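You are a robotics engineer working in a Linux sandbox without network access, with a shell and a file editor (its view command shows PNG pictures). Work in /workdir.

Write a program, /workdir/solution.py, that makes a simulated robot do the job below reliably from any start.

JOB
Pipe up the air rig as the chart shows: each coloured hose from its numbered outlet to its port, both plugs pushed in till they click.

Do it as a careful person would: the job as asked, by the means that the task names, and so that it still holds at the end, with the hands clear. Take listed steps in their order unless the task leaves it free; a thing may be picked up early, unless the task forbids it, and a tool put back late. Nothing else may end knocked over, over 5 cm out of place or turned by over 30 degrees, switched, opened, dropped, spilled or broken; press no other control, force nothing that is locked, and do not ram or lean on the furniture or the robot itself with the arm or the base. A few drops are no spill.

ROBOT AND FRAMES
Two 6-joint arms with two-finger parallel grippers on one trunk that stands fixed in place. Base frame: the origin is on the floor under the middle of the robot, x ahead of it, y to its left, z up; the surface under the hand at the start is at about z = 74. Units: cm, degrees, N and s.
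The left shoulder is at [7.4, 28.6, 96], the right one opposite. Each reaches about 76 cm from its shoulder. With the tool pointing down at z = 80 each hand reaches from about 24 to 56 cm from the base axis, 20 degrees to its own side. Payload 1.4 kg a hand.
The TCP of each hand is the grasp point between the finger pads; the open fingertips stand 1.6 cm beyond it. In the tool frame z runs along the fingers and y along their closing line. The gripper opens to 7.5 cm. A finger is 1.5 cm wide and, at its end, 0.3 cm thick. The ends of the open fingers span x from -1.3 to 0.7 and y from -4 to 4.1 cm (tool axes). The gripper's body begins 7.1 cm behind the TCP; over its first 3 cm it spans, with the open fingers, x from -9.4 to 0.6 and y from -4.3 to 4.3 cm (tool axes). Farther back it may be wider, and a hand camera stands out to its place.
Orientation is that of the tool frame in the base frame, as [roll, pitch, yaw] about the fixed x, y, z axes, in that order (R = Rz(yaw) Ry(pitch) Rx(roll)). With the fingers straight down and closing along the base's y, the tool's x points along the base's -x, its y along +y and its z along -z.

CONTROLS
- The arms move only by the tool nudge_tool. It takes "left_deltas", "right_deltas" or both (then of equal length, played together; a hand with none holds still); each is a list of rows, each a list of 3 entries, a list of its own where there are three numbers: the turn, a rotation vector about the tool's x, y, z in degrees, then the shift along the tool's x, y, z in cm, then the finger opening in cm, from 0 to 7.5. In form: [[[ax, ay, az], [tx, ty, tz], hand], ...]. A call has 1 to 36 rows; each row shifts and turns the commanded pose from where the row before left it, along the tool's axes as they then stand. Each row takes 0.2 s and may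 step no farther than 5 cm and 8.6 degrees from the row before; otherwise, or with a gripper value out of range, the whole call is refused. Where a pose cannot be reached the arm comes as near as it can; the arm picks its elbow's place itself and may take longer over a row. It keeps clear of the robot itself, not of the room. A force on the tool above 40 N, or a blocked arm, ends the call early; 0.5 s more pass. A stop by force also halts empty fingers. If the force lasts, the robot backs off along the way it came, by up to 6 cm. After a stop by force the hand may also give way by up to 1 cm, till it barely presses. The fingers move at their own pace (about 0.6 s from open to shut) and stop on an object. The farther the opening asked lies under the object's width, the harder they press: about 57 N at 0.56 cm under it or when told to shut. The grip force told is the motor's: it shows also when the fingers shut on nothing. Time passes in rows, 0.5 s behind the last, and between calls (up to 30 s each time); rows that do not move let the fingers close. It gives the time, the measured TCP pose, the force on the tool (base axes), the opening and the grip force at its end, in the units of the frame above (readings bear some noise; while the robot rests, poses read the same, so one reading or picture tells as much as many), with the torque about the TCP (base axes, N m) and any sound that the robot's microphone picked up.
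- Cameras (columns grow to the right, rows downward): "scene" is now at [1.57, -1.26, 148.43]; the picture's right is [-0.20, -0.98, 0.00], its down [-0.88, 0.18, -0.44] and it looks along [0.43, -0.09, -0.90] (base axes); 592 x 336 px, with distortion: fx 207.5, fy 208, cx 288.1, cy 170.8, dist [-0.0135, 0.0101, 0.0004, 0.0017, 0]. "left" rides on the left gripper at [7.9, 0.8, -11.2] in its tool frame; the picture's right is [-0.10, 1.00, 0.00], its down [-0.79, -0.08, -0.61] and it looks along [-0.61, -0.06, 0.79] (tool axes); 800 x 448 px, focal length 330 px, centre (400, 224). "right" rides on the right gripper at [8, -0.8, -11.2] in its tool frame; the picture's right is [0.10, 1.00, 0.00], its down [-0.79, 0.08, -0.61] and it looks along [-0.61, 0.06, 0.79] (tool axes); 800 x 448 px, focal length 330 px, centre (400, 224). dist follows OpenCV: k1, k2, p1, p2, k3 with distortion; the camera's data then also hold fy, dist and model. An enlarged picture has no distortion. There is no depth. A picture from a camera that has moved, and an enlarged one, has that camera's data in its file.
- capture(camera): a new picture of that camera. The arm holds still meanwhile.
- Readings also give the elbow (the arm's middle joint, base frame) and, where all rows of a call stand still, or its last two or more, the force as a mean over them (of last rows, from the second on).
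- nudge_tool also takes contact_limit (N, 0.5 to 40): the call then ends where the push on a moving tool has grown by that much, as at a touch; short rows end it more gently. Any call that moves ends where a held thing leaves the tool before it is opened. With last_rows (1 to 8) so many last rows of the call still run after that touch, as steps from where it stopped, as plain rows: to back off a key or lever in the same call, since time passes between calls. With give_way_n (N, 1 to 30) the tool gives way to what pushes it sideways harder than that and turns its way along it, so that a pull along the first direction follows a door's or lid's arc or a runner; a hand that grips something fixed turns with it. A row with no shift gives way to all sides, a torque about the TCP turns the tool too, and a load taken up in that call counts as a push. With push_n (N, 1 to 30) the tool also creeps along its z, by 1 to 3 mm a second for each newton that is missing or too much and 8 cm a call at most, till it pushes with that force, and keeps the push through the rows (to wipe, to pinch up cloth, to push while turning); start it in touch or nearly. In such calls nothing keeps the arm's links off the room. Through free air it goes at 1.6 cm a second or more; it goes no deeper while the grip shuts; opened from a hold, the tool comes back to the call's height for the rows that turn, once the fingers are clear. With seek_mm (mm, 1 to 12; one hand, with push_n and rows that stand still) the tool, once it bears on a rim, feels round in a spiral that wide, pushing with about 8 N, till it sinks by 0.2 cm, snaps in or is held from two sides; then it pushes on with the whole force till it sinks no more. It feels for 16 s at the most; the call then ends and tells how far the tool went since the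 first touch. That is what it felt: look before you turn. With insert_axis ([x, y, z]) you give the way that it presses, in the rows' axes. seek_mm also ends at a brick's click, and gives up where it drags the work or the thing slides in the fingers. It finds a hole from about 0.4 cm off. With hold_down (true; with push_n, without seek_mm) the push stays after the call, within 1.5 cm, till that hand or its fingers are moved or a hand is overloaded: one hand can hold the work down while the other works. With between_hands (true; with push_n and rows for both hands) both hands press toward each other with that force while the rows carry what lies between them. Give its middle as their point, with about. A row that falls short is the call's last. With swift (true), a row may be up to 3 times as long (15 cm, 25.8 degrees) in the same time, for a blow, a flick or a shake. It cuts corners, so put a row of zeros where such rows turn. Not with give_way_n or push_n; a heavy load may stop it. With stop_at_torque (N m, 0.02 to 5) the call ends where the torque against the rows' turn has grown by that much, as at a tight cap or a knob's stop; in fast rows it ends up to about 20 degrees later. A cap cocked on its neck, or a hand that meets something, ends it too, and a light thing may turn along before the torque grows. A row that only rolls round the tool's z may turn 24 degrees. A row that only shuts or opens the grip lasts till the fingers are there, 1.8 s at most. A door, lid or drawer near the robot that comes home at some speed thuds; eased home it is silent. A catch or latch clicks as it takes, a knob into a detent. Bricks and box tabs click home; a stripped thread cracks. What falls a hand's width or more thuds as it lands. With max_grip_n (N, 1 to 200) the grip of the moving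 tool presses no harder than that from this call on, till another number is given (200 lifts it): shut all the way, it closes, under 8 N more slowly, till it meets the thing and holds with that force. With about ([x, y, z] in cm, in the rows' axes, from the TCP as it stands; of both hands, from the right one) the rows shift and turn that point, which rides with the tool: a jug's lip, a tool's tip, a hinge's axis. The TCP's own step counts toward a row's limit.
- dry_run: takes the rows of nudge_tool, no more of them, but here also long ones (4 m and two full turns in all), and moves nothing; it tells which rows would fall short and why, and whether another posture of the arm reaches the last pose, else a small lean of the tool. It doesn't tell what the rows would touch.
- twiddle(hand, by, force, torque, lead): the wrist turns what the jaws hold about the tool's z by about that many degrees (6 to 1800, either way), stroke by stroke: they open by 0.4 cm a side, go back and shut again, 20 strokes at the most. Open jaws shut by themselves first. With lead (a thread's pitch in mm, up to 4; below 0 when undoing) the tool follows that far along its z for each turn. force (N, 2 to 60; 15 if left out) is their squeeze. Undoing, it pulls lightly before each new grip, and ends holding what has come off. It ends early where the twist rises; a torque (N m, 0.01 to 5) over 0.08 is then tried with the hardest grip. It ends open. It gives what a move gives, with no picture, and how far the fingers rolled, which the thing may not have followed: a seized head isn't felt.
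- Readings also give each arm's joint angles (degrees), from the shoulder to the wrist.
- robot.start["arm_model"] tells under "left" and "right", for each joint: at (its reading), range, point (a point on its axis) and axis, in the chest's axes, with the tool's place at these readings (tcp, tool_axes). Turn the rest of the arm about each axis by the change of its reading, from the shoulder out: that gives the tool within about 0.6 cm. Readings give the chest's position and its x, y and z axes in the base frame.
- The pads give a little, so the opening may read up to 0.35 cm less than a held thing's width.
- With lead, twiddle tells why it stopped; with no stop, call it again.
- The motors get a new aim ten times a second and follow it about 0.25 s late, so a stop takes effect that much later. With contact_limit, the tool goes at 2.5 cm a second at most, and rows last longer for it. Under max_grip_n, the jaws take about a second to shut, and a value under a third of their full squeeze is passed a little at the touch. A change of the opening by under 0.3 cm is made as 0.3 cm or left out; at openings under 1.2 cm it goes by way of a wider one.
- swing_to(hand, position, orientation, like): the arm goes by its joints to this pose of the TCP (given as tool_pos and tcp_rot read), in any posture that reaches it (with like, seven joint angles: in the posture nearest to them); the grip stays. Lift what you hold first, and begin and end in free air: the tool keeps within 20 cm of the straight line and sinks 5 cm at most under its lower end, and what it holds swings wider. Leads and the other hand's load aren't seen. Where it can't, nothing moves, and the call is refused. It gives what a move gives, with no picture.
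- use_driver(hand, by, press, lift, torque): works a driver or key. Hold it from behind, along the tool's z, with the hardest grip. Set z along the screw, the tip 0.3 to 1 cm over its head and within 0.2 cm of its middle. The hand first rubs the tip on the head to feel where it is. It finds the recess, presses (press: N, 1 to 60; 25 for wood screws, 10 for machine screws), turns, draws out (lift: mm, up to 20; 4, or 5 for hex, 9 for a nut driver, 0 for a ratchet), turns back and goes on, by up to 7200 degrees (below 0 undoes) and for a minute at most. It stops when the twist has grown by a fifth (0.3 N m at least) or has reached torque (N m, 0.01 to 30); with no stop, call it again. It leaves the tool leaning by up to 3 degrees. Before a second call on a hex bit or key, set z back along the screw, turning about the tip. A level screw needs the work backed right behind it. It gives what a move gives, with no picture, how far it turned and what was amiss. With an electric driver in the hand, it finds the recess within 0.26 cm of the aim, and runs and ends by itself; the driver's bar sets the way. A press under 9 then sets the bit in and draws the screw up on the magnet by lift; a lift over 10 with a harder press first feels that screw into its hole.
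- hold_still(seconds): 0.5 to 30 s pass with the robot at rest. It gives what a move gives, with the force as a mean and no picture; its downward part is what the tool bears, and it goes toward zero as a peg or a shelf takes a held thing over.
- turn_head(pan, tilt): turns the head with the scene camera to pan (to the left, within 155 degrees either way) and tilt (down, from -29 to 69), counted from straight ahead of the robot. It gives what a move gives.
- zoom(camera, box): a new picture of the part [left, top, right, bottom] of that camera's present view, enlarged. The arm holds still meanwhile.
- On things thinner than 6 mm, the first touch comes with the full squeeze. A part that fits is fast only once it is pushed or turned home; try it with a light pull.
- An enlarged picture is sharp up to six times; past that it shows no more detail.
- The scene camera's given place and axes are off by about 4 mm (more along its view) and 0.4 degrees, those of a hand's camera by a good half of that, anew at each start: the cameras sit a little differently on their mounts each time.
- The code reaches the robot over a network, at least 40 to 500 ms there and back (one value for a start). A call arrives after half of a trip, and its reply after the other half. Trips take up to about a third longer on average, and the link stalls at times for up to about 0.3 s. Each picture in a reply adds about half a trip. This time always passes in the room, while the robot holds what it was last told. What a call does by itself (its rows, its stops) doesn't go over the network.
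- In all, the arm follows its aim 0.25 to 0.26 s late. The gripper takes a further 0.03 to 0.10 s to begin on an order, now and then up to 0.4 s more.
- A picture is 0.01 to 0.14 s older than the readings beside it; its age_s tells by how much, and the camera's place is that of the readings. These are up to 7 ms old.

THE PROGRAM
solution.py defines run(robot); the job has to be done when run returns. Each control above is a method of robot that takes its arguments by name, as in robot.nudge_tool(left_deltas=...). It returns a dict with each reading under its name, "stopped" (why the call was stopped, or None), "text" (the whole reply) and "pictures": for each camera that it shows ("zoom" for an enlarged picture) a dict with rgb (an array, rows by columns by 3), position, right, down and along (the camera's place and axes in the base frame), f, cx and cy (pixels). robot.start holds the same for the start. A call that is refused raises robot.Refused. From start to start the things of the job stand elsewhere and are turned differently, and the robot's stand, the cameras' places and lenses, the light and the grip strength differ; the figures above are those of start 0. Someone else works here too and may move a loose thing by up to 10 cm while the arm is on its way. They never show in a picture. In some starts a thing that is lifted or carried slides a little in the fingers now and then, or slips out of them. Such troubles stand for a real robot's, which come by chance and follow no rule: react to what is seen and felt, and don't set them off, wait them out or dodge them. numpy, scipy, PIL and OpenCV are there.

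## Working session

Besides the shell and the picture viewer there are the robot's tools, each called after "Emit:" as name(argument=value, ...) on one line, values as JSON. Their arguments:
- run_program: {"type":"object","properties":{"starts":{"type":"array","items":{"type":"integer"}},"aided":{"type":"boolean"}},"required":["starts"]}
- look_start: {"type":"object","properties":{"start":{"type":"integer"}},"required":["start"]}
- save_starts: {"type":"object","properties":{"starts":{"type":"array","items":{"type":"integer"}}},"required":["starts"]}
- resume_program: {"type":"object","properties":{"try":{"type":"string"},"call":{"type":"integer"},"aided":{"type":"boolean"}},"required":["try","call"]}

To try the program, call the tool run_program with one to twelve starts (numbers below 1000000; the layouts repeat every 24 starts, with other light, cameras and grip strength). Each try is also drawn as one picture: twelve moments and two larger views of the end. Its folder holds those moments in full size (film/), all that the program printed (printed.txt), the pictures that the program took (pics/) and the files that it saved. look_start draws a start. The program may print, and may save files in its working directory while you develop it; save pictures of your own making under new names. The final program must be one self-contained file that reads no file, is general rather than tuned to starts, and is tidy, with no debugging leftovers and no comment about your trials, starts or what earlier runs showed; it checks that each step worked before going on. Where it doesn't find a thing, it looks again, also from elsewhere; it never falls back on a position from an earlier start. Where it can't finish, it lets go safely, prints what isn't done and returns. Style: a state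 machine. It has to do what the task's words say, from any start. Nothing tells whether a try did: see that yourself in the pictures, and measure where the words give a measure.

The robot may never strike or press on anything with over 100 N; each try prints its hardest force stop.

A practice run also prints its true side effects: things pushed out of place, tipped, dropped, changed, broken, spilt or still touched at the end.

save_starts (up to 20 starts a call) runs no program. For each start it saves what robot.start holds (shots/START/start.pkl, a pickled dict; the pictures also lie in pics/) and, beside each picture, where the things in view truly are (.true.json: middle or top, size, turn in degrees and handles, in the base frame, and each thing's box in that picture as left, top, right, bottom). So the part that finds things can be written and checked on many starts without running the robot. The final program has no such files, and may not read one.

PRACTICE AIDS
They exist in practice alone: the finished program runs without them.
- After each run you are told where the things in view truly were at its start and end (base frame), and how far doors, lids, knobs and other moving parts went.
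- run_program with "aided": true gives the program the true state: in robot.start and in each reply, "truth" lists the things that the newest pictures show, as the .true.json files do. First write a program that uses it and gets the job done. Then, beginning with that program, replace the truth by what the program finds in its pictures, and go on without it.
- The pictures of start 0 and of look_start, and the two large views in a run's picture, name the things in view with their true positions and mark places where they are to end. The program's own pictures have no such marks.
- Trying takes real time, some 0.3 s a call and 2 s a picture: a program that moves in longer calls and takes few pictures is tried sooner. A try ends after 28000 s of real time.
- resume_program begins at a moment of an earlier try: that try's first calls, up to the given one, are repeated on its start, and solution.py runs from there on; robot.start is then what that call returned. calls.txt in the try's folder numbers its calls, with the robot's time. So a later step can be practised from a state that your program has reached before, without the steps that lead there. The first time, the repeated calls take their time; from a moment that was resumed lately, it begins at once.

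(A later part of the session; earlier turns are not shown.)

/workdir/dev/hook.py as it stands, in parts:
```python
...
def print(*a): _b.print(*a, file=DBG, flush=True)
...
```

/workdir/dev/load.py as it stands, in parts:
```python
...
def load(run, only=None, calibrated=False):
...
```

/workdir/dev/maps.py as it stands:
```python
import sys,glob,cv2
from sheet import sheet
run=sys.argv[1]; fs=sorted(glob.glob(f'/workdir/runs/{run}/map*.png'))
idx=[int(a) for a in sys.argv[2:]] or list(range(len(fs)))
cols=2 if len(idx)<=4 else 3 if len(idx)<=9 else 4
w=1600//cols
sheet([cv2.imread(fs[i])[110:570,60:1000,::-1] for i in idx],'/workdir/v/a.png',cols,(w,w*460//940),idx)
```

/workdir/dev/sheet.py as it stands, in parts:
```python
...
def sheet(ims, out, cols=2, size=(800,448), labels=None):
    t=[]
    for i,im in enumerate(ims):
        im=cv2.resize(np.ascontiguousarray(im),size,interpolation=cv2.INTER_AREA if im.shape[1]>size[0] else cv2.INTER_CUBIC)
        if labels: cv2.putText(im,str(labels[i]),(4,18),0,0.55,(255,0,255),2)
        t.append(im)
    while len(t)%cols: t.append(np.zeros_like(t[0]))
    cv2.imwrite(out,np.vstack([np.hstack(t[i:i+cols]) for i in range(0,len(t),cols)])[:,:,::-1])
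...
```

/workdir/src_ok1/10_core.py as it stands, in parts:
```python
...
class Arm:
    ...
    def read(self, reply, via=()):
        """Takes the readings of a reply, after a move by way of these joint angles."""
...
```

View /workdir/v/a.png

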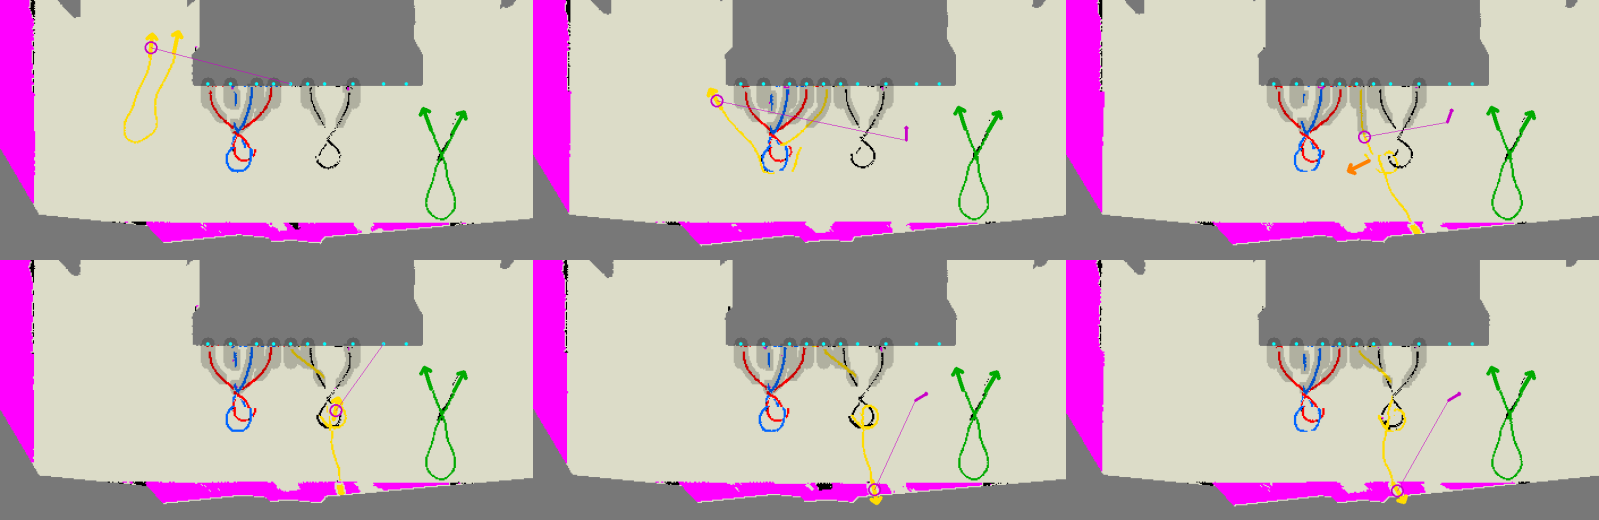

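```bash
cd /workdir && cat dev/t_pl.py; python - <<'E'
import pickle,numpy as np
d=pickle.load(open('runs/027_start9/log.pkl','rb'))
for l in d['log']:
    if 495<l['n']<600:
        print(l['n'],l['tag'],[(t['name'][:14],t['centre'],t.get('turn') or t.get('yaw')) for t in l['truth'] if 'yellow' in t['name'] and 'plug' in t['name']])
print([t for t in d['log'][-1]['truth'] if 'yellow' in t['name']])
for p in d['plays']:
    if 505<p['n']<525: print(p['n'],p['tag'],p['side'],p['reply'][p['side']+'_tool_pos'],p['reply'][p['side']+'_tcp_rot'],p['reply'][p['side']+'_width'])
E
```

```text
import pickle,sys,numpy as np
np.set_printoptions(precision=2,suppress=True,linewidth=220)
d=pickle.load(open(f'/workdir/runs/{sys.argv[1]}/log.pkl','rb'))
a,b=int(sys.argv[2]),int(sys.argv[3])
for p in d['plays']:
    if a<=p['n']<=b:
        s=p['side'];r=p['reply']
        print(p['n'],s[0],p['tag'][:6],'q',p['q'],'c-q',None if p['cmd'] is None else p['cmd']-p['q'],r[s+'_tool_pos'],r[s+'_wrist_force'],(p['stop'] or '')[:80])
497 survey [('yellow hose pl', [52.4, 0.6, 77.6], -89.0), ('yellow hose pl', [50.2, 24.9, 74.9], 116.0)]
499 survey [('yellow hose pl', [52.4, 0.6, 77.6], -89.0), ('yellow hose pl', [50.2, 24.9, 74.9], 116.0)]
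501 survey [('yellow hose pl', [52.4, 0.6, 77.6], -89.0), ('yellow hose pl', [50.2, 24.9, 74.9], 116.0)]
503 survey [('yellow hose pl', [52.4, 0.6, 77.6], -89.0), ('yellow hose pl', [50.2, 24.9, 74.9], 116.0)]
507 take_plug [('yellow hose pl', [52.4, 0.6, 77.6], -89.0), ('yellow hose pl', [50.2, 24.9, 74.9], 116.0)]
523 survey [('yellow hose pl', [52.4, 0.6, 77.6], -89.0)]
525 survey [('yellow hose pl', [52.4, 0.6, 77.6], -89.0)]
527 survey [('yellow hose pl', [52.4, 0.6, 77.6], -89.0)]
529 survey [('yellow hose pl', [52.4, 0.6, 77.6], -89.0)]
532 survey [('yellow hose pl', [52.4, 0.6, 77.6], -89.0)]
534 survey [('yellow hose pl', [52.4, 0.6, 77.6], -89.0), ('yellow hose pl', [21.1, -12.3, 73.2], 153.0)]
536 survey [('yellow hose pl', [52.4, 0.6, 77.6], -89.0)]
538 survey [('yellow hose pl', [52.4, 0.6, 77.6], -89.0), ('yellow hose pl', [21.1, -12.3, 73.2], 153.0)]
541 take_hose [('yellow hose pl', [52.4, 0.6, 77.6], -89.0)]
556 survey [('yellow hose pl', [52.2, 0.5, 77.6], -88.0), ('yellow hose pl', [21.0, -10.3, 73.3], 136.0)]
558 survey [('yellow hose pl', [52.2, 0.5, 77.6], -88.0)]
560 survey [('yellow hose pl', [52.2, 0.5, 77.6], -88.0), ('yellow hose pl', [21.0, -10.3, 73.3], 136.0)]
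562 survey [('yellow hose pl', [52.2, 0.5, 77.6], -88.0)]
565 survey [('yellow hose pl', [52.2, 0.5, 77.6], -88.0)]
567 survey [('yellow hose pl', [52.2, 0.5, 77.6], -88.0), ('yellow hose pl', [21.0, -10.3, 73.3], 136.0)]
569 survey [('yellow hose pl', [52.2, 0.5, 77.6], -88.0)]
571 survey [('yellow hose pl', [52.2, 0.5, 77.6], -88.0)]
575 take_plug [('yellow hose pl', [52.2, 0.5, 77.6], -88.0)]
580 survey [('yellow hose pl', [52.2, 0.5, 77.6], -88.0), ('yellow hose pl', [21.0, -10.3, 73.3], 136.0)]
582 survey [('yellow hose pl', [52.2, 0.5, 77.6], -88.0)]
584 survey [('yellow hose pl', [52.2, 0.5, 77.6], -88.0), ('yellow hose pl', [21.0, -10.3, 73.3], 136.0)]
586 survey [('yellow hose pl', [52.2, 0.5, 77.6], -88.0)]
590 survey [('yellow hose pl', [52.2, 0.5, 77.6], -88.0)]
592 survey [('yellow hose pl', [52.2, 0.5, 77.6], -88.0), ('yellow hose pl', [21.0, -10.3, 73.3], 136.0)]
594 survey [('yellow hose pl', [52.2, 0.5, 77.6], -88.0)]
596 survey [('yellow hose pl', [52.2, 0.5, 77.6], -88.0)]
599 take_plug [('yellow hose pl', [52.2, 0.5, 77.6], -88.0), ('yellow hose pl', [21.0, -10.3, 73.3], 136.0)]
[{'name': 'yellow air hose', 'centre': [36.9, -5.8, 76.0], 'corners': [[49.9, 0.5, 77.6], [23.0, -7.4, 74.1], [23.0, -7.4, 74.1], [49.9, 0.5, 77.6]], 'top_z': 78.9}, {'name': 'yellow hose plug', 'centre': [52.2, 0.6, 77.6], 'size': [1.3, 1.3, 5.0], 'yaw': -89.0, 'tilt': 90, 'foot_top_z': [76.9, 78.3]}, {'name': 'yellow hose plug', 'centre': [21.0, -8.0, 73.2], 'size': [1.3, 1.3, 5.0], 'yaw': 165.0, 'tilt': 67, 'foot_top_z': [71.5, 74.9]}]
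506 take_plug left [48.25, 23.34, 80.4] [176.6, 37.1, -152.7] 3.0
508 take_plug left [48.72, 24.45, 76.73] [176.2, 37.6, -149.2] 3.0
509 take_plug left [49.08, 24.42, 76.78] [177.2, 38.4, -148.6] 3.0
510 take_plug left [48.71, 24.69, 76.5] [176.5, 37.8, -148.7] 3.0
511 take_plug left [48.55, 24.45, 76.47] [176.1, 37.5, -149.4] 3.0
512 take_plug left [48.81, 24.44, 75.21] [176.5, 37.8, -149.1] 3.0
513 take_plug left [48.8, 24.33, 75.17] [176.4, 38.0, -149.2] 3.0
514 take_plug left [48.84, 24.54, 75.15] [176.4, 38.0, -148.9] 3.04
515 take_plug left [48.89, 24.57, 75.14] [176.4, 38.2, -149.0] 1.19
516 lay left [40.53, -17.12, 77.46] [176.5, 38.3, 177.7] 1.16
517 lay left [40.39, -17.14, 75.94] [176.6, 38.3, 177.7] 1.16
518 lay left [40.33, -17.31, 75.61] [176.7, 38.6, 177.3] 1.16
519 lay left [40.59, -17.14, 75.56] [176.4, 38.7, 177.1] 1.16
520 let_go left [40.74, -17.01, 75.57] [175.9, 39.2, 176.9] 2.57
521 let_go left [40.52, -16.91, 79.9] [175.1, 38.8, 176.2] 2.57
522 survey left [42.0, 3.14, 93.21] [177.2, 8.4, 179.7] 7.46
524 survey left [41.68, 22.83, 93.63] [178.3, -2.3, -179.9] 7.46
```

```bash
cd /workdir && cat > dev/t_lay.py <<'E'
import re,sys,pickle,numpy as np
for run in sys.argv[1:]:
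    try: d=pickle.load(open(f'/workdir/runs/{run}/log.pkl','rb')); txt=open(f'/workdir/runs/{run}/dbg.txt').read()
    except Exception as e: continue
    for m in re.finditer(r'#(\d+) call (\d+).*? (left|right) (\w+) \[ ?(\S+) +(\S+) ?\] h(\S+) t\S+ o\S+ (HOSE)? -> \(array\(\[ ?([-\d.]+) *, +([-\d.]+) *\]\), (-?\d+)',txt):
        k=int(m[1]); col=m[4]
        def plugs(k):
            out={}
            for l in d['log']:
                if l.get('k')==k and l['tag']=='survey':
                    for t in l['truth'] or []:
                        if t['name']==col+' hose plug': out[tuple(np.round(t['centre'][:2]))]=(t['centre'],round((t['yaw']+180)%180-90))
            return list(out.values())
        a,b=plugs(k),plugs(k+1)
        if any(abs(p[0][2]-77.6)<.2 for p in a):
            f=[p for p in a if abs(p[0][2]-77.6)<.2][0][0]
            print(run,k,col,m[8] or '','fixed',f[:2],'from',m[5],m[6],m[7],'to',m[9],m[10],m[11],'=>',[p for p in b if abs(p[0][2]-77.6)>.2][:1])
E
python dev/t_lay.py $(ls runs | grep -E '^02[2-7]'); python - <<'E'
import pickle
d=pickle.load(open('/workdir/runs/027_start9/log.pkl','rb'))
print(d['start']['arm_model']['right']['range'])
E
grep -H "^#" runs/027_start{1,3,4,7,8,11}/dbg.txt runs/026_start{0,5,13}/dbg.txt | sed 's/runs.//; s/.dbg.txt//; s/call [0-9]* t [0-9]* //; s/cpu [0-9.]* //; s/array//' | grep -i yellow
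```

```text
023_start15 64 red HOSE fixed [52.4, 19.4] from 35.15 18.45 -93 to 31.46 17.81 -69 => []
023_start5 33 blue HOSE fixed [47.4, 8.2] from 34.17 0.09 -37 to 32.25 1.16 -29 => [([38.6, -2.2, 74.6], -38)]
023_start5 34 blue HOSE fixed [47.4, 8.2] from 32.69 1.56 -37 to 30.4 2.16 -28 => [([37.5, -2.5, 74.6], -42)]
023_start5 35 blue HOSE fixed [47.4, 8.2] from 31.09 2.54 -40 to 31.42 2.84 -28 => [([39.9, -2.0, 74.6], -36)]
023_start5 43 red HOSE fixed [47.4, 4.4] from 36.95 -12.49 -48 to 33.84 -12.84 -36 => [([40.5, -15.8, 74.8], -52)]
023_start5 44 red HOSE fixed [47.4, 4.4] from 36.17 -11.43 -46 to 33.08 -12.19 -35 => [([40.5, -15.8, 74.8], -52)]
023_start5 45 red HOSE fixed [47.4, 4.4] from 33.24 -8.62 -38 to 31.46 -8.36 -42 => [([40.5, -15.8, 74.8], -52)]
023_start5 46 red HOSE fixed [47.4, 4.4] from 29.88 -5.93 -35 to 31.24 -3.59 -54 => [([39.9, -14.2, 74.8], -59)]
023_start5 49 red HOSE fixed [47.4, 4.4] from 29.85 -4.34 -39 to 30.53 -3.98 -51 => [([39.8, -14.4, 74.8], -56)]
023_start5 50 red HOSE fixed [47.4, 4.4] from 28.6 -3.3 142 to 27.13 -4.7 141 => [([39.6, -14.7, 74.8], -47)]
023_start5 51 red HOSE fixed [47.4, 4.4] from 34.91 -10.75 137 to 32.2 -11.19 141 => [([37.2, -15.2, 74.8], -56)]
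023_start8 14 red HOSE fixed [52.4, 9.4] from 32.06 12.16 55 to 28.38 15.77 61 => [([46.6, 19.8, 74.6], 22)]
023_start8 15 red HOSE fixed [52.4, 9.4] from 37.94 16.43 26 to 35.61 20.07 20 => [([45.0, 23.5, 74.7], 34)]
023_start8 57 black HOSE fixed [52.4, 1.8] from 31.52 14.15 77 to 28. 14.1 63 => [([29.5, 19.0, 74.6], -82)]
024_start2 10 yellow  fixed [47.4, 5.6] from 40.89 29.15 43 to 30. 24. 60 => [([30.3, 25.3, 74.7], 77)]
024_start2 12 yellow HOSE fixed [47.4, 5.6] from 26.14 15.95 219 to 24.02 13.76 247 => [([29.9, 20.6, 74.7], 55)]
024_start2 13 yellow HOSE fixed [47.4, 5.6] from 24.97 14.71 225 to 24.16 14.73 247 => [([29.8, 20.4, 74.7], 54)]
024_start2 14 yellow HOSE fixed [47.4, 5.6] from 22.45 11.32 93 to 24.21 11.86 115 => [([29.8, 20.4, 74.7], 54)]
024_start2 15 yellow HOSE fixed [47.4, 5.6] from 24.41 8.09 122 to 26.6 8.65 146 => [([29.8, 20.4, 74.7], 54)]
024_start2 16 yellow HOSE fixed [47.4, 5.6] from 24.95 6.92 112 to 27.52 7.86 135 => [([31.2, 17.2, 75.3], 83)]
024_start2 19 yellow HOSE fixed [47.4, 5.6] from 30.2 10.22 85 to 25.16 7.03 79 => [([24.9, 12.6, 74.7], 75)]
024_start2 22 yellow HOSE fixed [47.4, 5.6] from 21.76 2.45 94 to 23.64 3.65 95 => [([24.9, 12.6, 74.7], 75)]
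024_start2 23 yellow HOSE fixed [47.4, 5.6] from 25.19 1.4 -135 to 27.02 2.62 -134 => [([23.4, 12.6, 74.6], -89)]
024_start5 3 blue HOSE fixed [47.4, 8.2] from 35.96 6.95 12 to 31.89 -0.96 41 => [([46.0, 7.7, 74.6], -3)]
024_start5 4 blue HOSE fixed [47.2, 8.1] from 36.43 3.98 40 to 30.99 8.78 44 => [([42.3, 8.9, 74.6], -15)]
026_start5 4 black HOSE fixed [47.4, -3.2] from 39.69 9.33 19 to 30.84 9.84 14 => [([33.9, 15.0, 74.6], 59)]
026_start5 11 yellow  fixed [47.4, 0.6] from 44.45 25.12 37 to 36. -19. 0 => [([36.5, -18.5, 74.7], -62)]
027_start11 14 green HOSE fixed [47.4, -19.8] from 35.48 -20.05 7 to 26.97 -22.54 66 => [([37.0, -10.8, 74.6], 37)]
027_start3 9 yellow HOSE fixed [52.4, 10.6] from 45.17 29.48 28 to 29.16 7.51 48 => [([30.2, 18.6, 74.6], -70)]
027_start4 10 yellow  fixed [47.4, 5.6] from 41.68 31.68 46 to 39. -12. 0 => [([38.8, -11.7, 74.8], -56)]
027_start4 13 green HOSE fixed [47.4, -19.8] from 38.43 -16.08 -38 to 29.27 -6.72 -43 => [([38.8, -5.8, 74.6], 9)]
027_start9 10 yellow  fixed [52.4, 0.6] from 49.65 23.81 31 to 41. -18. 0 => [([21.1, -12.3, 73.2], 63)]
027_start9 11 yellow HOSE fixed [52.4, 0.6] from 41.68 -1.62 23 to 44.95 -19.66 -19 => [([21.0, -10.3, 73.3], 46)]
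027_start9 13 yellow  fixed [52.2, 0.5] from 21.27 -10.9 -166 to 41. -20. -60 => [([21.0, -10.3, 73.3], 46)]
027_start9 14 yellow HOSE fixed [52.2, 0.5] from 25.44 -10.31 -173 to 28.83 -9.92 -412 => [([21.0, -8.0, 73.2], 75)]
027_start9 15 yellow  fixed [52.2, 0.6] from 21.02 -8.8 -152 to 41. -20. -60 => []
[[-148.0, 173.0], [-88.0, 118.0], [0.0, 0.0], [2.0, 175.0], [-88.0, 88.0], [2.0, 178.0], [-118.0, 118.0]]
027_start1:#8 n=4 right yellow [33.93 18.48] h102 t30 o1.3  -> 3
027_start1:#9 n=4 right yellow [33.86 17.32] h90 t30 o2.5  -> 3
027_start1:#10 n=4 right yellow [38.6  10.64] h87 t30 o2.5  -> 3
027_start1:#11 n=3 right yellow [32.93 14.56] h76 t30 o3.0  -> SWING OVER
027_start1:#12 n=3 right yellow [31.89 13.1 ] h68 t30 o3.0  -> SWING OVER
027_start1:#13 n=3 right yellow [32.75 12.94] h76 t30 o3.0  -> SWING OVER
027_start3:#8 n=4 left yellow [59.61 43.31] h-5 t30 o3.0  -> 3
027_start3:#9 n=3 left yellow [45.17 29.48] h28 t15 o2.4 HOSE -> (([29.16,  7.51]), 48)
027_start3:#10 n=3 right yellow [30.52 17.88] h103 t30 o3.0  -> SWING OVER
027_start4:#8 n=4 left yellow [51.64 36.58] h-37 t15 o2.5 HOSE -> (([35.34, 45.03]), -25)
027_start4:#9 n=4 left yellow [41.34 40.27] h-35 t30 o3.0  -> 3
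027_start4:#10 n=3 left yellow [41.68 31.68] h46 t30 o3.0  -> (([ 39., -12.]), 0)
027_start4:#11 n=3 right yellow [ 38.66 -11.54] h-57 t30 o3.0  -> SWING OVER
027_start7:#0 n=9 left yellow [49.97 50.34] h4 t30 o3.0  -> (([45., 54.]), 0)
027_start7:#1 n=9 left yellow [49.18 43.43] h-2 t30 o3.0  -> (([45., 48.]), 0)
027_start7:#10 n=3 left yellow [44.71 47.82] h8 t30 o3.0  -> 3
027_start7:#11 n=2 left yellow [42.09 43.29] h58 t30 o3.0  -> SWING OVER
027_start8:#9 n=4 left yellow [44.93 28.65] h-59 t15 o2.5 HOSE -> (([34.72, 16.82]), -10)
027_start8:#10 n=4 left yellow [43.47 35.76] h45 t30 o3.0  -> 3
027_start8:#11 n=3 right yellow [42.47 17.29] h70 t30 o3.0  -> SWING OVER
027_start11:#1 n=9 left yellow [45.03 39.5 ] h32 t30 o3.0  -> (([40., 45.]), 30)
027_start11:#9 n=3 left yellow [29.88 21.85] h264 t30 o3.0  -> (([28., 24.]), 255)
027_start11:#10 n=3 right yellow [28.22 23.74] h84 t30 o3.0  -> 3
027_start11:#11 n=2 right yellow [34.63 20.06] h81 t30 o2.5  -> SWING OVER
026_start0:#0 n=10 left yellow [41.06 19.41] h2 t30 o2.2  -> (([40., 39.]), 0)
026_start0:#1 n=10 left yellow [41.44 13.83] h-41 t30 o3.0  -> (([41., 34.]), -30)
026_start0:#10 n=4 left yellow [41.08 34.21] h-6 t30 o3.0  -> 3
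026_start0:#11 n=3 right yellow [36.95 23.56] h58 t30 o3.0  -> SWING OVER
026_start5:#10 n=2 left yellow [45.95 24.63] h-18 t39 o3.0  -> 3
026_start5:#11 n=1 left yellow [44.45 25.12] h37 t30 o3.0  -> (([ 36., -19.]), 0)
026_start5:#12 n=1 right yellow [ 35.41 -18.89] h-62 t30 o3.0  -> SWING OVER
026_start13:#8 n=4 left yellow [56.72 44.74] h7 t15 o2.5 HOSE -> (([31.48, 38.49]), 29)
026_start13:#9 n=4 left yellow [47.72 42.27] h34 t30 o3.0  -> 3
026_start13:#10 n=3 left yellow [42.87 44.21] h58 t30 o3.0  -> SWING OVER
```

```bash
cd /workdir && ls runs/027_start9/pics | awk -F_ '$1>505 && $1<560' | grep png | tr '\n' ' '; cat dev/sheet.py
```

```text
506_left.png 510_left.png 519_zoom.png 524_zoom.png 531_zoom.png 542_left.png 544_left.png 546_left.png 548_left.png 552_right.png 554_right.png 556_right.png 559_right.png import sys, pickle, numpy as np, cv2
def sheet(ims, out, cols=2, size=(800,448), labels=None):
    t=[]
    for i,im in enumerate(ims):
        im=cv2.resize(np.ascontiguousarray(im),size,interpolation=cv2.INTER_AREA if im.shape[1]>size[0] else cv2.INTER_CUBIC)
        if labels: cv2.putText(im,str(labels[i]),(4,18),0,0.55,(255,0,255),2)
        t.append(im)
    while len(t)%cols: t.append(np.zeros_like(t[0]))
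    cv2.imwrite(out,np.vstack([np.hstack(t[i:i+cols]) for i in range(0,len(t),cols)])[:,:,::-1])
if __name__=='__main__':
    log=pickle.load(open(f'runs/{sys.argv[1]}/log.pkl','rb'))
    idx=[int(a) for a in sys.argv[3:]] or range(len(log))
    cols=int(sys.argv[2])
    ims=[log[i]['pic']['rgb'] if log[i]['cam']=='scene' else log[i]['pic']['rgb'][::-1,::-1] for i in idx]
    w=1600//cols
    sheet(ims,'v/a.png',cols,(w,w*448//800),[f"{i} {log[i]['tag']}" for i in idx])
```

```bash
cd /workdir/dev && python - <<'E'
import cv2,glob
from sheet import sheet
fs=['548_left','552_right','554_right','556_right']
sheet([cv2.imread(f'../runs/027_start9/pics/{f}.png')[::-1,::-1,::-1] for f in fs],'../v/a.png',2,(800,448),fs)
E
```

```text
(no output)
```

View /workdir/v/a.png

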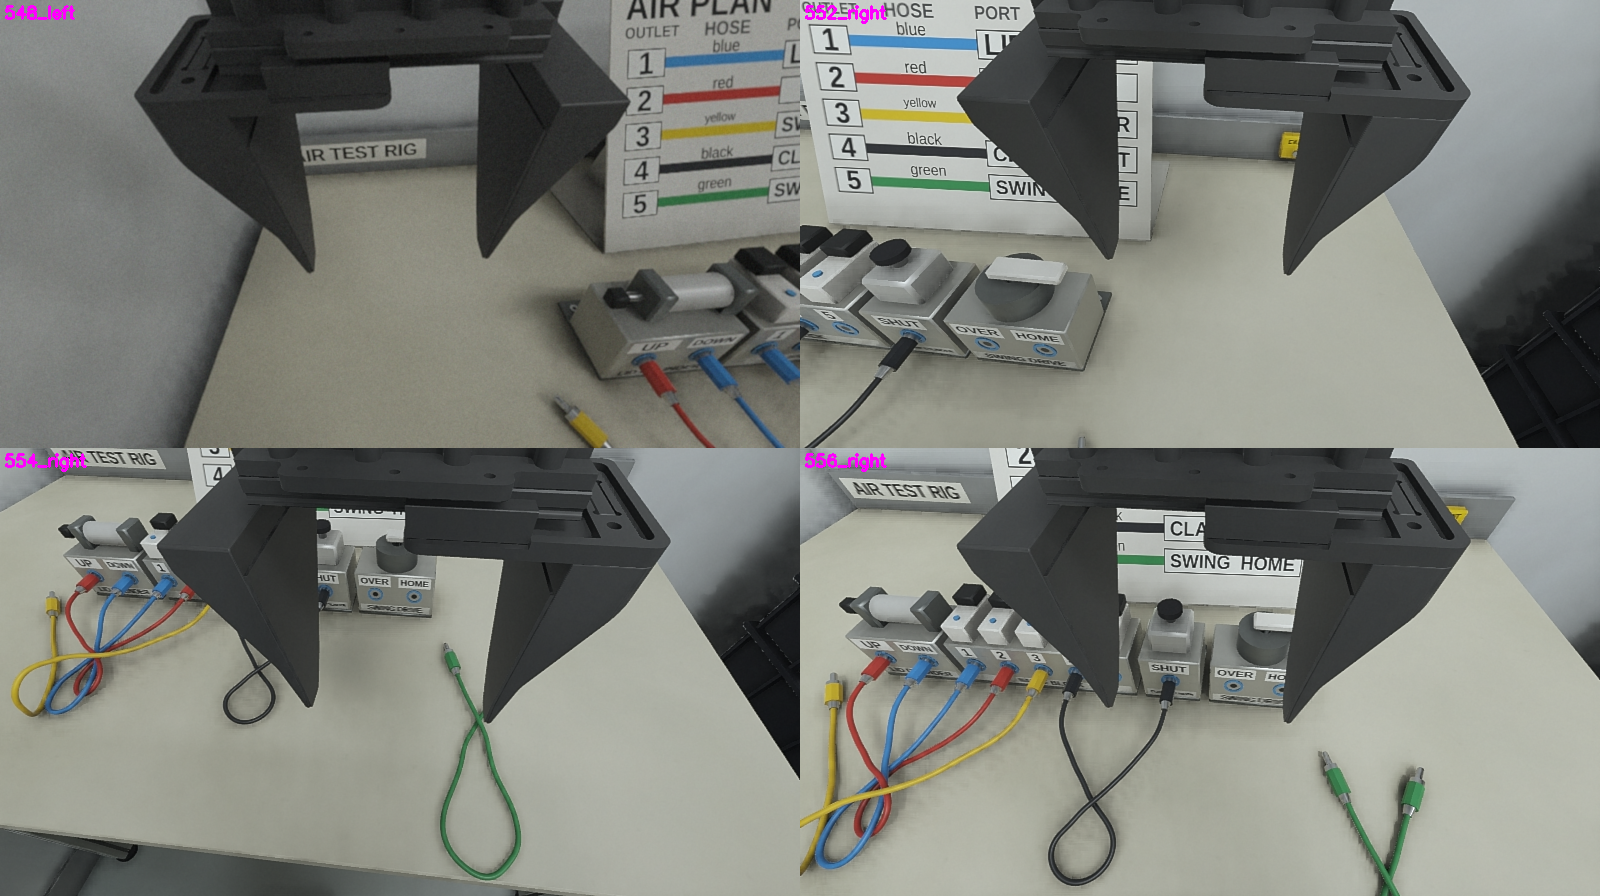

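```bash
cd /workdir/dev && python - <<'E'
import cv2,glob
from sheet import sheet
rs=['027_start1','027_start3','027_start4','027_start7','027_start8','027_start9','027_start11','026_start0','026_start5','026_start13','023_start2','023_start15']
sheet([cv2.imread(f'../runs/{r}/map00.png')[110:570,60:1000,::-1] for r in rs],'../v/a.png',3,(533,261),rs)
E
```

```text
(no output)
```

View /workdir/v/a.png

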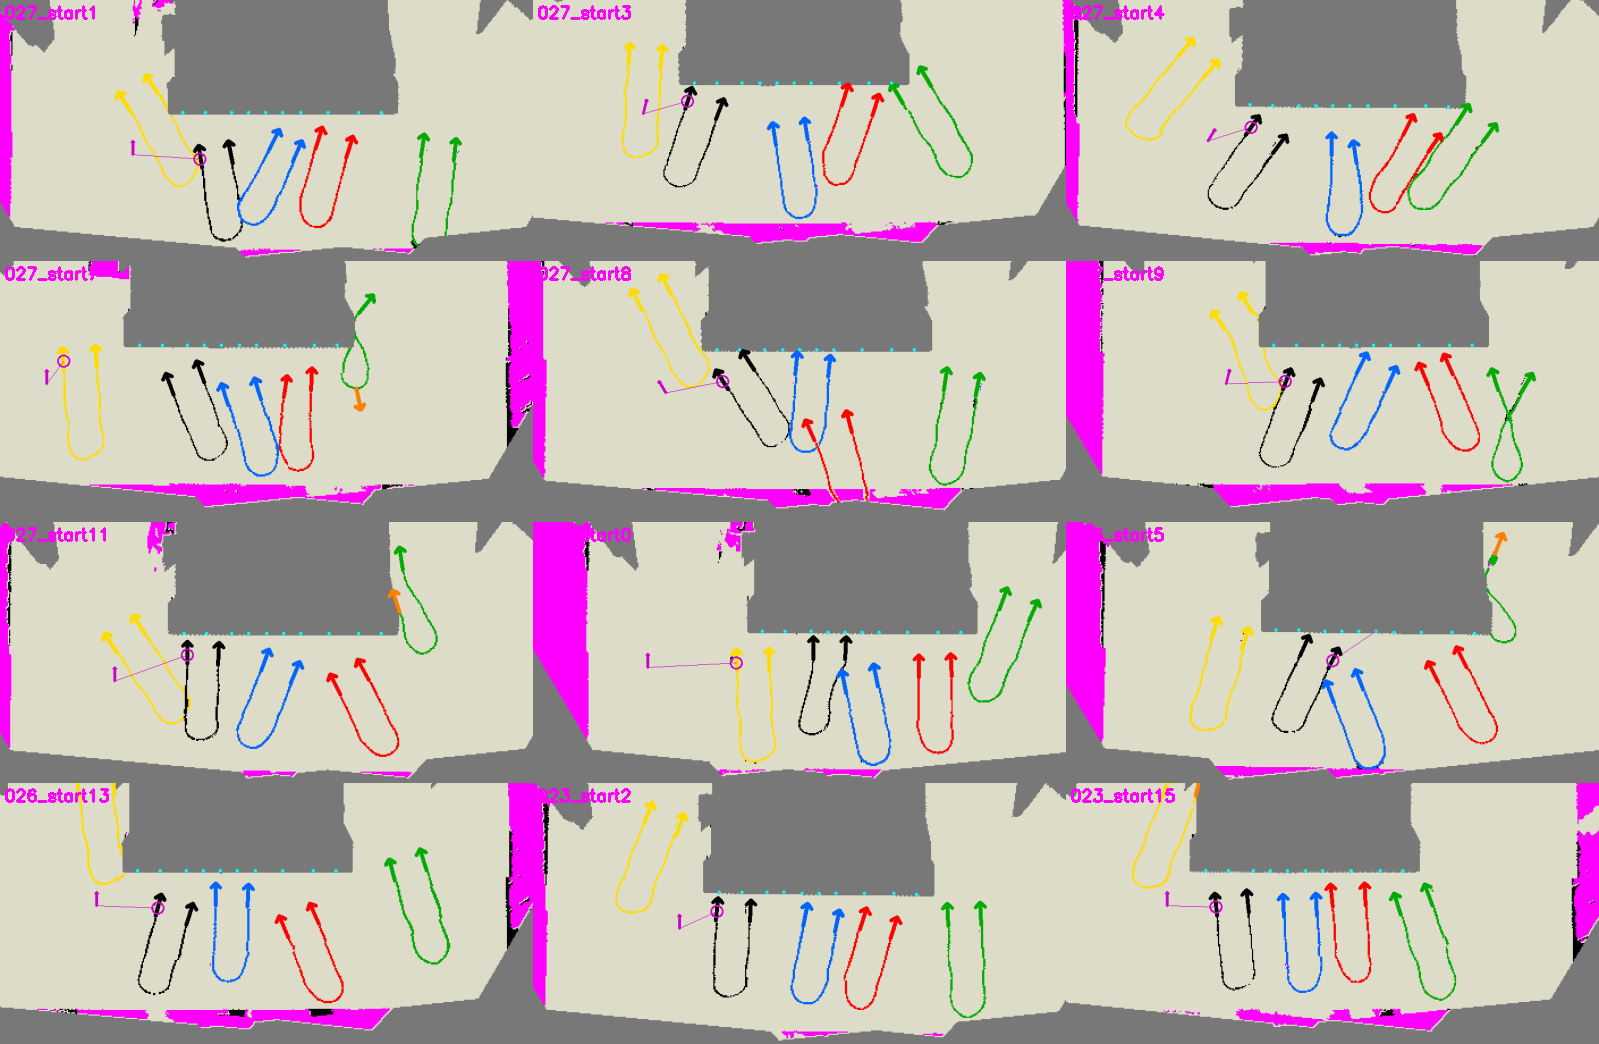

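```bash
cd /workdir && cut -c1-170 runs/027_start8/dbg.txt | sed -n '/#4 /,/#8 /p' | head -120
```

```text
#4 call 201 t 332 n=8 cpu 0.0 left red [36.56 -5.28] h-12 t30 o3.0  -> 2
  settled 0.46 [-0.06 -0.07  0.45]
  held [-0.1  -0.03  1.17] pitch -0.7 score 0.45 hole [0.08 0.07] tip [-2.26  0.04 -0.36]
    poke 0 [ 0.2  -0.    0.19] lead [-0.16  0.37]
    F 12 [ 1.08 -0.01  0.29] [-9.8 -0.2  0.8]      -> [0.84 0.08 0.16]
    F 21 [1.93 0.07 0.42] [-30.7   6.9   0.2]  SNAP    -> [1.5  0.2  0.14]
    -> [ 1.28 -0.2   0.1 ]
The red plug has clicked into 2
#5 call 240 t 401 n=7 cpu 0.0 left red [38.55 15.25] h24 t30 o2.4  -> LID UP
  settled 0.65 [0.3  0.01 0.58]
  held [ 0.13 -0.01  1.05] pitch -3.2 score 0.46 hole [0.06 0.02] tip [-2.8  -0.1  -0.46]
    poke 0 [ 0.02 -0.03  0.28] lead [-0.04  0.41]
    F 12 [ 0.88 -0.12  0.45] [-9.   1.1  2.3]      -> [ 0.6  -0.07  0.24]
    F 21 [ 1.3  -0.08  0.61] [-33.3   1.9   1.6]      -> [0.72 0.01 0.26]
    F 23 [ 0.95 -0.02  0.41] [-1.9 -0.9  0.1] STOP     -> [0.72 0.01 0.25]
    F 25 [ 0.96 -0.03  0.43] [-1.  -0.7  1.4] STOP     -> [0.73 0.01 0.24]
  > withdraw 264
  held [ 0.12 -0.01  1.09] pitch -3.5 score 0.47 hole [ 0.1 -0. ] tip [-1.96 -0.07  0.02]
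    poke 1 [ 0.11 -0.06  0.25] lead [-0.04  0.41]
    F 12 [ 0.91 -0.1   0.39] [-11.6   1.    3. ]      -> [ 0.65 -0.06  0.19]
    F 21 [ 1.35 -0.07  0.58] [-33.4   3.    1.4]      -> [0.75 0.02 0.22]
    F 23 [ 0.96 -0.02  0.38] [-2.  -1.7  2.1] STOP     -> [ 0.75 -0.02  0.21]
    F 25 [ 0.84 -0.03  0.31] [-2.2  0.   2.1] STOP     -> [ 0.63 -0.02  0.19]
  > withdraw 278
  held [ 0.12 -0.04  1.13] pitch -3.1 score 0.48 hole [ 0.06 -0.02] tip [-2.14 -0.04  0.03]
    poke 2 [ 0.08 -0.05  0.26] lead [-0.04  0.41]
    F 12 [ 0.95 -0.1   0.39] [-9.6  0.   2.2]      -> [ 0.66 -0.05  0.21]
    F 21 [ 1.38 -0.05  0.55] [-32.5   1.1   1.9]      -> [0.79 0.04 0.21]
    F 23 [1.03 0.01 0.38] [-2.  -1.   0.8] STOP     -> [0.78 0.05 0.21]
    F 25 [1.06 0.   0.41] [-1.6 -1.4  0.9] STOP     -> [0.68 0.06 0.2 ]
  > withdraw 292
  held [ 0.03 -0.02  1.22] pitch -2.7 score 0.48 hole [ 0.09 -0.01] tip [-1.91 -0.02  0.22]
    poke 3 [0.04 0.01 0.37] lead [-0.04  0.41]
    F 12 [ 1.05 -0.08  0.37] [-9.1  1.8  2.8]      -> [ 0.76 -0.04  0.18]
    F 21 [ 1.09 -0.08  0.33] [-1.8 -1.1  1.7] STOP     -> [ 0.87 -0.05  0.18]
    F 23 [ 1.05 -0.08  0.28] [-1.9 -0.2  2.1] STOP     -> [ 0.88 -0.05  0.17]
    F 25 [ 1.14 -0.09  0.36] [-1.  -0.8  1.3] STOP     -> [ 0.89 -0.05  0.19]
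  > withdraw 307
  held [ 0.07 -0.04  1.23] pitch -2.5 score 0.47 hole [ 0.08 -0.02] tip [-2.05 -0.01 -0.09]
    poke 4 [0.   0.06 0.02] lead [-0.04  0.41]
    F 12 [0.01 0.06 0.04] [-0.3  0.3  0. ] STOP     -> [-0.12  0.08 -0.  ]
  held [ 0.02 -0.03  1.29] pitch -2.2 score 0.48 hole [ 0.08 -0.01] tip [-1.96  0.11 -0.02]
    poke 5 [0.06 0.17 0.11] lead [-0.1   0.32]
    F 12 [0.34 0.26 0.26] [-10.2   1.1   4.1]      -> [-0.01  0.31  0.08]
  held [ 0.02 -0.02  1.3 ] pitch -2.2 score 0.48 hole [ 0.09 -0.02] tip [-1.95 -0.25 -0.06]
    poke 6 [ 0.27 -0.05  0.18] lead [-0.07  0.34]
    F 12 [1.16 0.02 0.34] [-13.9   0.2   1.5]      -> [0.84 0.01 0.16]
    F 21 [ 1.55 -0.07  0.52] [-33.3   2.7   2. ]      -> [0.97 0.02 0.15]
    F 23 [ 1.09 -0.    0.24] [-1.9 -0.1 -0.4] STOP     -> [ 0.9  -0.01  0.12]
    F 25 [ 1.18 -0.05  0.32] [-2.2 -1.   1.4] STOP     -> [ 0.93 -0.01  0.14]
  > withdraw 332
  held [ 0.02 -0.02  1.3 ] pitch -2.2 score 0.48 hole [ 0.09 -0.02] tip [-2.14  0.09 -0.41]
  > put_back 333
#6 call 357 t 617 n=7 cpu 0.0 left red [39.4  17.59] h56 t30 o2.2  -> LID UP
  settled 0.35 [-0.12  0.06  0.32]
  held [-0.15 -0.04  1.21] pitch 2.6 score 0.42 hole [0.05 0.01] tip [-2.45 -0.03 -0.26]
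    poke 0 [ 0.1  -0.04  0.37] lead [-0.11  0.49]
    F 12 [ 0.97 -0.1   0.45] [-11.8   0.3   2.7]      -> [ 0.69 -0.06  0.29]
    F 21 [ 1.51 -0.07  0.62] [-34.6   3.2   2.1]      -> [0.91 0.02 0.29]
    F 23 [ 1.12 -0.01  0.42] [-0.8 -0.5  1.5] STOP     -> [0.9  0.02 0.29]
    F 25 [ 1.47 -0.06  0.39] [-0.9 -0.2  1.4] STOP SNAP    -> [ 1.28 -0.04  0.27]
    -> [ 1.25 -0.06  0.25]
The red plug has clicked into LID UP
#7 call 404 t 698 n=6 cpu 0.0 left black [40.02 26.7 ] h-1 t30 o3.0  -> 4
  settled 0.40 [-0.29  0.05  0.27]
  held [-0.27 -0.08  1.26] pitch 1.0 score 0.31 hole [0.03 0.12] tip [-2.06  0.21 -0.4 ]
    poke 0 [ 0.17 -0.05  0.22] lead [-0.36  0.43]
    F 12 [ 0.75 -0.05  0.26] [-0.1  0.  -0.1] STOP     -> [ 0.7  -0.05  0.23]
    F 21 [1.8  0.14 0.46] [-28.5   6.6   0.5]  SNAP    -> [1.39 0.18 0.25]
    -> [ 1.09 -0.25  0.19]
The black plug has clicked into 4
#8 call 445 t 767 n=5 cpu 0.0 left black [39.5  25.82] h49 t30 o3.0  -> CLAMP SHUT
```

```bash
cd /workdir && cat > dev/t_ins.py <<'E'
import re,sys,numpy as np
rows=[]
for run in sys.argv[1:]:
    head=held=None
    for l in open(f'/workdir/runs/{run}/dbg.txt'):
        m=re.match(r'#(\d+) .* (left|right) (\w+) \[.* t(\d+) .*-> (.*)',l)
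        if m: head=(run,m[1],m[2],m[4],m[5].strip())
        m=re.match(r'  held \[(.*?)\] pitch (\S+)',l)
        if m: held=[float(a) for a in m[1].split()]+[float(m[2])]
        m=re.match(r'    F 21 \[(.*?)\] \[(.*?)\] (STOP)? ?(SNAP)?.*-> \[(.*?)\]',l)
        if m and head:
            s=-(held[0]+.45)*.866+(held[2]-1.33)*.5; h=-(held[0]+.45)*.5-(held[2]-1.33)*.866
            rows.append((s,h,held[3],bool(m[4]),bool(m[3]),float(m[2].split()[0]),float(m[5].split()[0]),head))
rows.sort()
for lo,hi in ((-2,-.6),(-.6,-.45),(-.45,-.3),(-.3,-.15),(-.15,0),(0,2)):
    r=[x for x in rows if lo<=x[0]<hi]; print(lo,hi,len(r),'snap',sum(x[3] for x in r),'stop',sum(x[4] for x in r))
for x in rows:
    if not x[3]: print('s %.2f h %.2f pitch %.1f stop %d f %.0f d %.2f'%(x[0],x[1],x[2],x[4],x[5],x[6]),*x[7])
E
python dev/t_ins.py $(ls runs | grep -E '^02[67]')
```

```text
-2 -0.6 15 snap 6 stop 4
-0.6 -0.45 18 snap 14 stop 7
-0.45 -0.3 26 snap 23 stop 10
-0.3 -0.15 26 snap 23 stop 8
-0.15 0 16 snap 15 stop 4
0 2 9 snap 8 stop 3
s -1.85 h 0.13 pitch -4.5 stop 0 f -34 d 1.03 027_start1 9 right 30 3
s -1.83 h -0.02 pitch -15.3 stop 0 f -30 d 1.31 027_start1 8 right 30 3
s -1.75 h -0.07 pitch -15.9 stop 0 f -29 d 1.33 027_start1 8 right 30 3
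s -1.19 h 0.00 pitch -8.6 stop 0 f -30 d 1.70 027_start1 9 right 30 3
s -0.89 h -0.06 pitch -1.8 stop 0 f -28 d 1.33 027_start4 14 right 30 5
s -0.80 h -0.02 pitch -1.2 stop 0 f -32 d 0.93 026_start5 5 right 30 CLAMP SHUT
s -0.78 h 0.30 pitch -12.2 stop 1 f -1 d 1.21 027_start11 11 right 30 SWING OVER
s -0.64 h -0.05 pitch -3.2 stop 0 f -33 d 0.72 027_start8 5 left 30 LID UP
s -0.61 h -0.08 pitch -3.5 stop 0 f -33 d 0.75 027_start8 5 left 30 LID UP
s -0.60 h 0.06 pitch -1.0 stop 0 f -28 d 0.53 027_start7 14 right 39 SWING HOME
s -0.59 h -0.11 pitch -3.1 stop 0 f -32 d 0.79 027_start8 5 left 30 LID UP
s -0.47 h -0.14 pitch -2.7 stop 1 f -2 d 0.87 027_start8 5 left 30 LID UP
s -0.47 h -0.05 pitch 2.8 stop 0 f -32 d 0.99 027_start9 3 left 39 1
s -0.43 h -0.04 pitch -0.0 stop 0 f -32 d 1.57 027_start7 11 left 30 SWING OVER
s -0.42 h -0.21 pitch -2.2 stop 0 f -33 d 0.97 027_start8 5 left 30 LID UP
s -0.32 h -0.05 pitch 2.6 stop 0 f -35 d 0.91 027_start8 6 left 30 LID UP
s -0.28 h -0.03 pitch 0.9 stop 0 f -24 d 1.36 027_start4 6 left 30 4
s -0.24 h -0.02 pitch 2.5 stop 0 f -32 d 1.41 027_start8 8 left 30 CLAMP SHUT
s -0.20 h -0.03 pitch 1.5 stop 1 f 0 d 0.78 026_start0 8 left 30 4
s -0.10 h -0.17 pitch 2.7 stop 0 f -30 d 1.16 026_start5 0 left 30 4
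s 0.20 h -0.02 pitch 0.4 stop 1 f 5 d 1.23 026_start13 12 right 30 5
```

```bash
cd /workdir && cut -c1-150 runs/027_start1/dbg.txt | sed -n '/#7 /,/#14 /p' | grep -v "F 12\|poke" | head -70; cd dev; python maps.py 027_start1 7 8 9 10 11 12
```

```text
#7 call 326 t 540 n=5 cpu 0.0 left black [37.22 31.45] h68 t30 o3.0  -> CLAMP SHUT
  settled 0.26 [-0.01  0.02  0.26]
  held [-0.3  -0.08  1.27] pitch -3.4 score 0.31 hole [-0.07  0.13] tip [-1.97  0.21 -0.51]
    F 21 [2.15 0.64 0.38] [-27.3  11.6   0.6]  SNAP    -> [1.73 0.18 0.16]
    -> [ 1.3 -0.3  0.1]
The black plug has clicked into CLAMP SHUT
#8 call 364 t 607 n=4 cpu 0.1 right yellow [33.93 18.48] h102 t30 o1.3  -> 3
  settled 1.01 [0.07 0.17 0.99]
  held [1.14 0.02 0.43] pitch -15.3 score 0.49 hole [0.13 0.18] tip [-3.57 -0.1  -1.01]
    F 21 [ 1.62 -0.36  0.25] [-30.1 -11.9   2.4]      -> [ 1.31 -0.2   0.08]
    F 23 [ 1.7  -0.43  0.26] [-31.5 -10.    2.8]      -> [ 1.26 -0.22  0.07]
    F 25 [ 1.77 -0.51  0.29] [-34.3 -11.9   2.5]      -> [ 1.29 -0.23  0.1 ]
  > withdraw 389
  held [1.11 0.02 0.51] pitch -16.0 score 0.51 hole [0.11 0.15] tip [-1.56  0.04 -0.  ]
  held [1.1  0.03 0.52] pitch -15.9 score 0.52 hole [0.12 0.16] tip [-1.44  0.22  0.02]
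    F 21 [ 1.66 -0.33  0.21] [-28.9 -11.9   1.9]      -> [ 1.33 -0.13  0.06]
    F 23 [ 1.79 -0.4   0.26] [-28.7  -6.2   2.3]      -> [ 1.37 -0.15  0.08]
    F 25 [ 1.85 -0.43  0.27] [-32.4 -10.6   2.8]      -> [ 1.37 -0.16  0.07]
  > withdraw 406
  held [1.05 0.05 0.61] pitch -16.0 score 0.53 hole [0.13 0.15] tip [-1.54  0.25  0.37]
  held [1.1  0.05 0.54] pitch -16.1 score 0.52 hole [0.12 0.16] tip [-1.54  0.12 -0.22]
  held [1.12 0.06 0.52] pitch -16.1 score 0.52 hole [0.12 0.16] tip [-1.57  0.52  0.01]
  held [1.03 0.03 0.56] pitch -16.0 score 0.51 hole [0.11 0.17] tip [-1.48 -0.07  0.05]
  held [1.2  0.02 0.32] pitch -16.0 score 0.51 hole [0.11 0.17] tip [ 0.09 -0.23  0.3 ]
  > put_back 427
#9 call 450 t 778 n=4 cpu 0.1 right yellow [33.86 17.32] h90 t30 o2.5  -> 3
  settled 0.92 [-0.15 -0.07  0.91]
  held [0.58 0.04 0.73] pitch -8.6 score 0.45 hole [0.16 0.18] tip [-2.83 -0.27 -0.75]
    F 21 [ 2.13 -0.51  0.88] [-30.3  -9.6   4.4]      -> [ 1.7  -0.31  0.72]
    F 23 [ 2.24 -0.56  0.76] [-32.4 -12.1   3. ]      -> [ 1.78 -0.3   0.53]
    F 25 [ 2.37 -0.55  0.69] [-38.  -13.4   2.8]      -> [ 1.81 -0.31  0.49]
  > withdraw 477
  held [1.09 0.02 0.29] pitch -4.5 score 0.54 hole [0.11 0.15] tip [-2.22 -0.02  0.33]
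    F 21 [ 1.48 -0.44  0.71] [-34.3 -15.7   3. ]      -> [ 1.03 -0.32  0.59]
    F 23 [ 1.52 -0.49  0.73] [-28.1  -6.4   4.5]      -> [ 1.03 -0.3   0.58]
    F 25 [ 1.6  -0.51  0.75] [-34.  -11.1   2.9]      -> [ 1.07 -0.37  0.72]
  > withdraw 489
  held [1.12 0.07 0.27] pitch -3.7 score 0.56 hole [0.11 0.15] tip [-1.67  0.08  0.26]
  > put_back 492
#10 call 515 t 904 n=4 cpu 0.1 right yellow [38.6  10.64] h87 t30 o2.5  -> 3
  settled 0.70 [0.34 0.32 0.53]
  held [0.02 0.03 1.06] pitch 1.4 score 0.56 hole [0.13 0.14] tip [-2.24 -0.3  -0.05]
    F 21 [ 2.3  -0.4   0.27] [-31.  -12.9  -1.4]  SNAP    -> [ 1.87 -0.26  0.08]
    -> [1.48 0.14 0.07]
The yellow plug has clicked into 3
#11 call 556 t 977 n=3 cpu 0.0 right yellow [32.93 14.56] h76 t30 o3.0  -> SWING OVER
  settled 0.73 [0.02 0.14 0.72]
  held [0.38 0.05 0.82] pitch -7.5 score 0.47 hole [-0.02 -0.11] tip [-2.71  0.14 -0.32]
  held [0.6  0.08 0.41] pitch -3.4 score 0.52 hole [ 0.02 -0.12] tip [-1.56 -0.22 -0.44]
  held [0.72 0.03 0.06] pitch -0.7 score 0.55 hole [ 0.02 -0.12] tip [-1.46 -0.01 -0.18]
  > put_back 584
#12 call 607 t 1069 n=3 cpu 0.0 right yellow [31.89 13.1 ] h68 t30 o3.0  -> SWING OVER
  settled 0.62 [-0.04  0.05  0.62]
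  held [-0.04  0.06  1.06] pitch 5.4 score 0.51 hole [-0.01 -0.12] tip [-2.27  0.13  0.46]
  held [0.09 0.05 0.67] pitch 8.6 score 0.58 hole [-0.01 -0.12] tip [-1.55  0.23 -0.06]
  > put_back 625
#13 call 648 t 1144 n=3 cpu 0.0 right yellow [32.75 12.94] h76 t30 o3.0  -> SWING OVER
  settled 0.57 [-0.1   0.05  0.56]
  held [0.24 0.03 0.97] pitch -0.0 score 0.53 hole [-0.01 -0.12] tip [-2.57  0.11  0.1 ]
    F 21 [ 1.49 -0.06  0.3 ] [-2.3  1.3  1.2] STOP SNAP    -> [ 1.3  -0.08  0.16]
    -> [1.22 0.13 0.12]
The yellow plug has clicked into SWING OVER
#14 call 689 t 1214 n=2 cpu 0.0 right green [ 39.37 -28.53] h-7 t30 o3.0  -> SWING HOME
```

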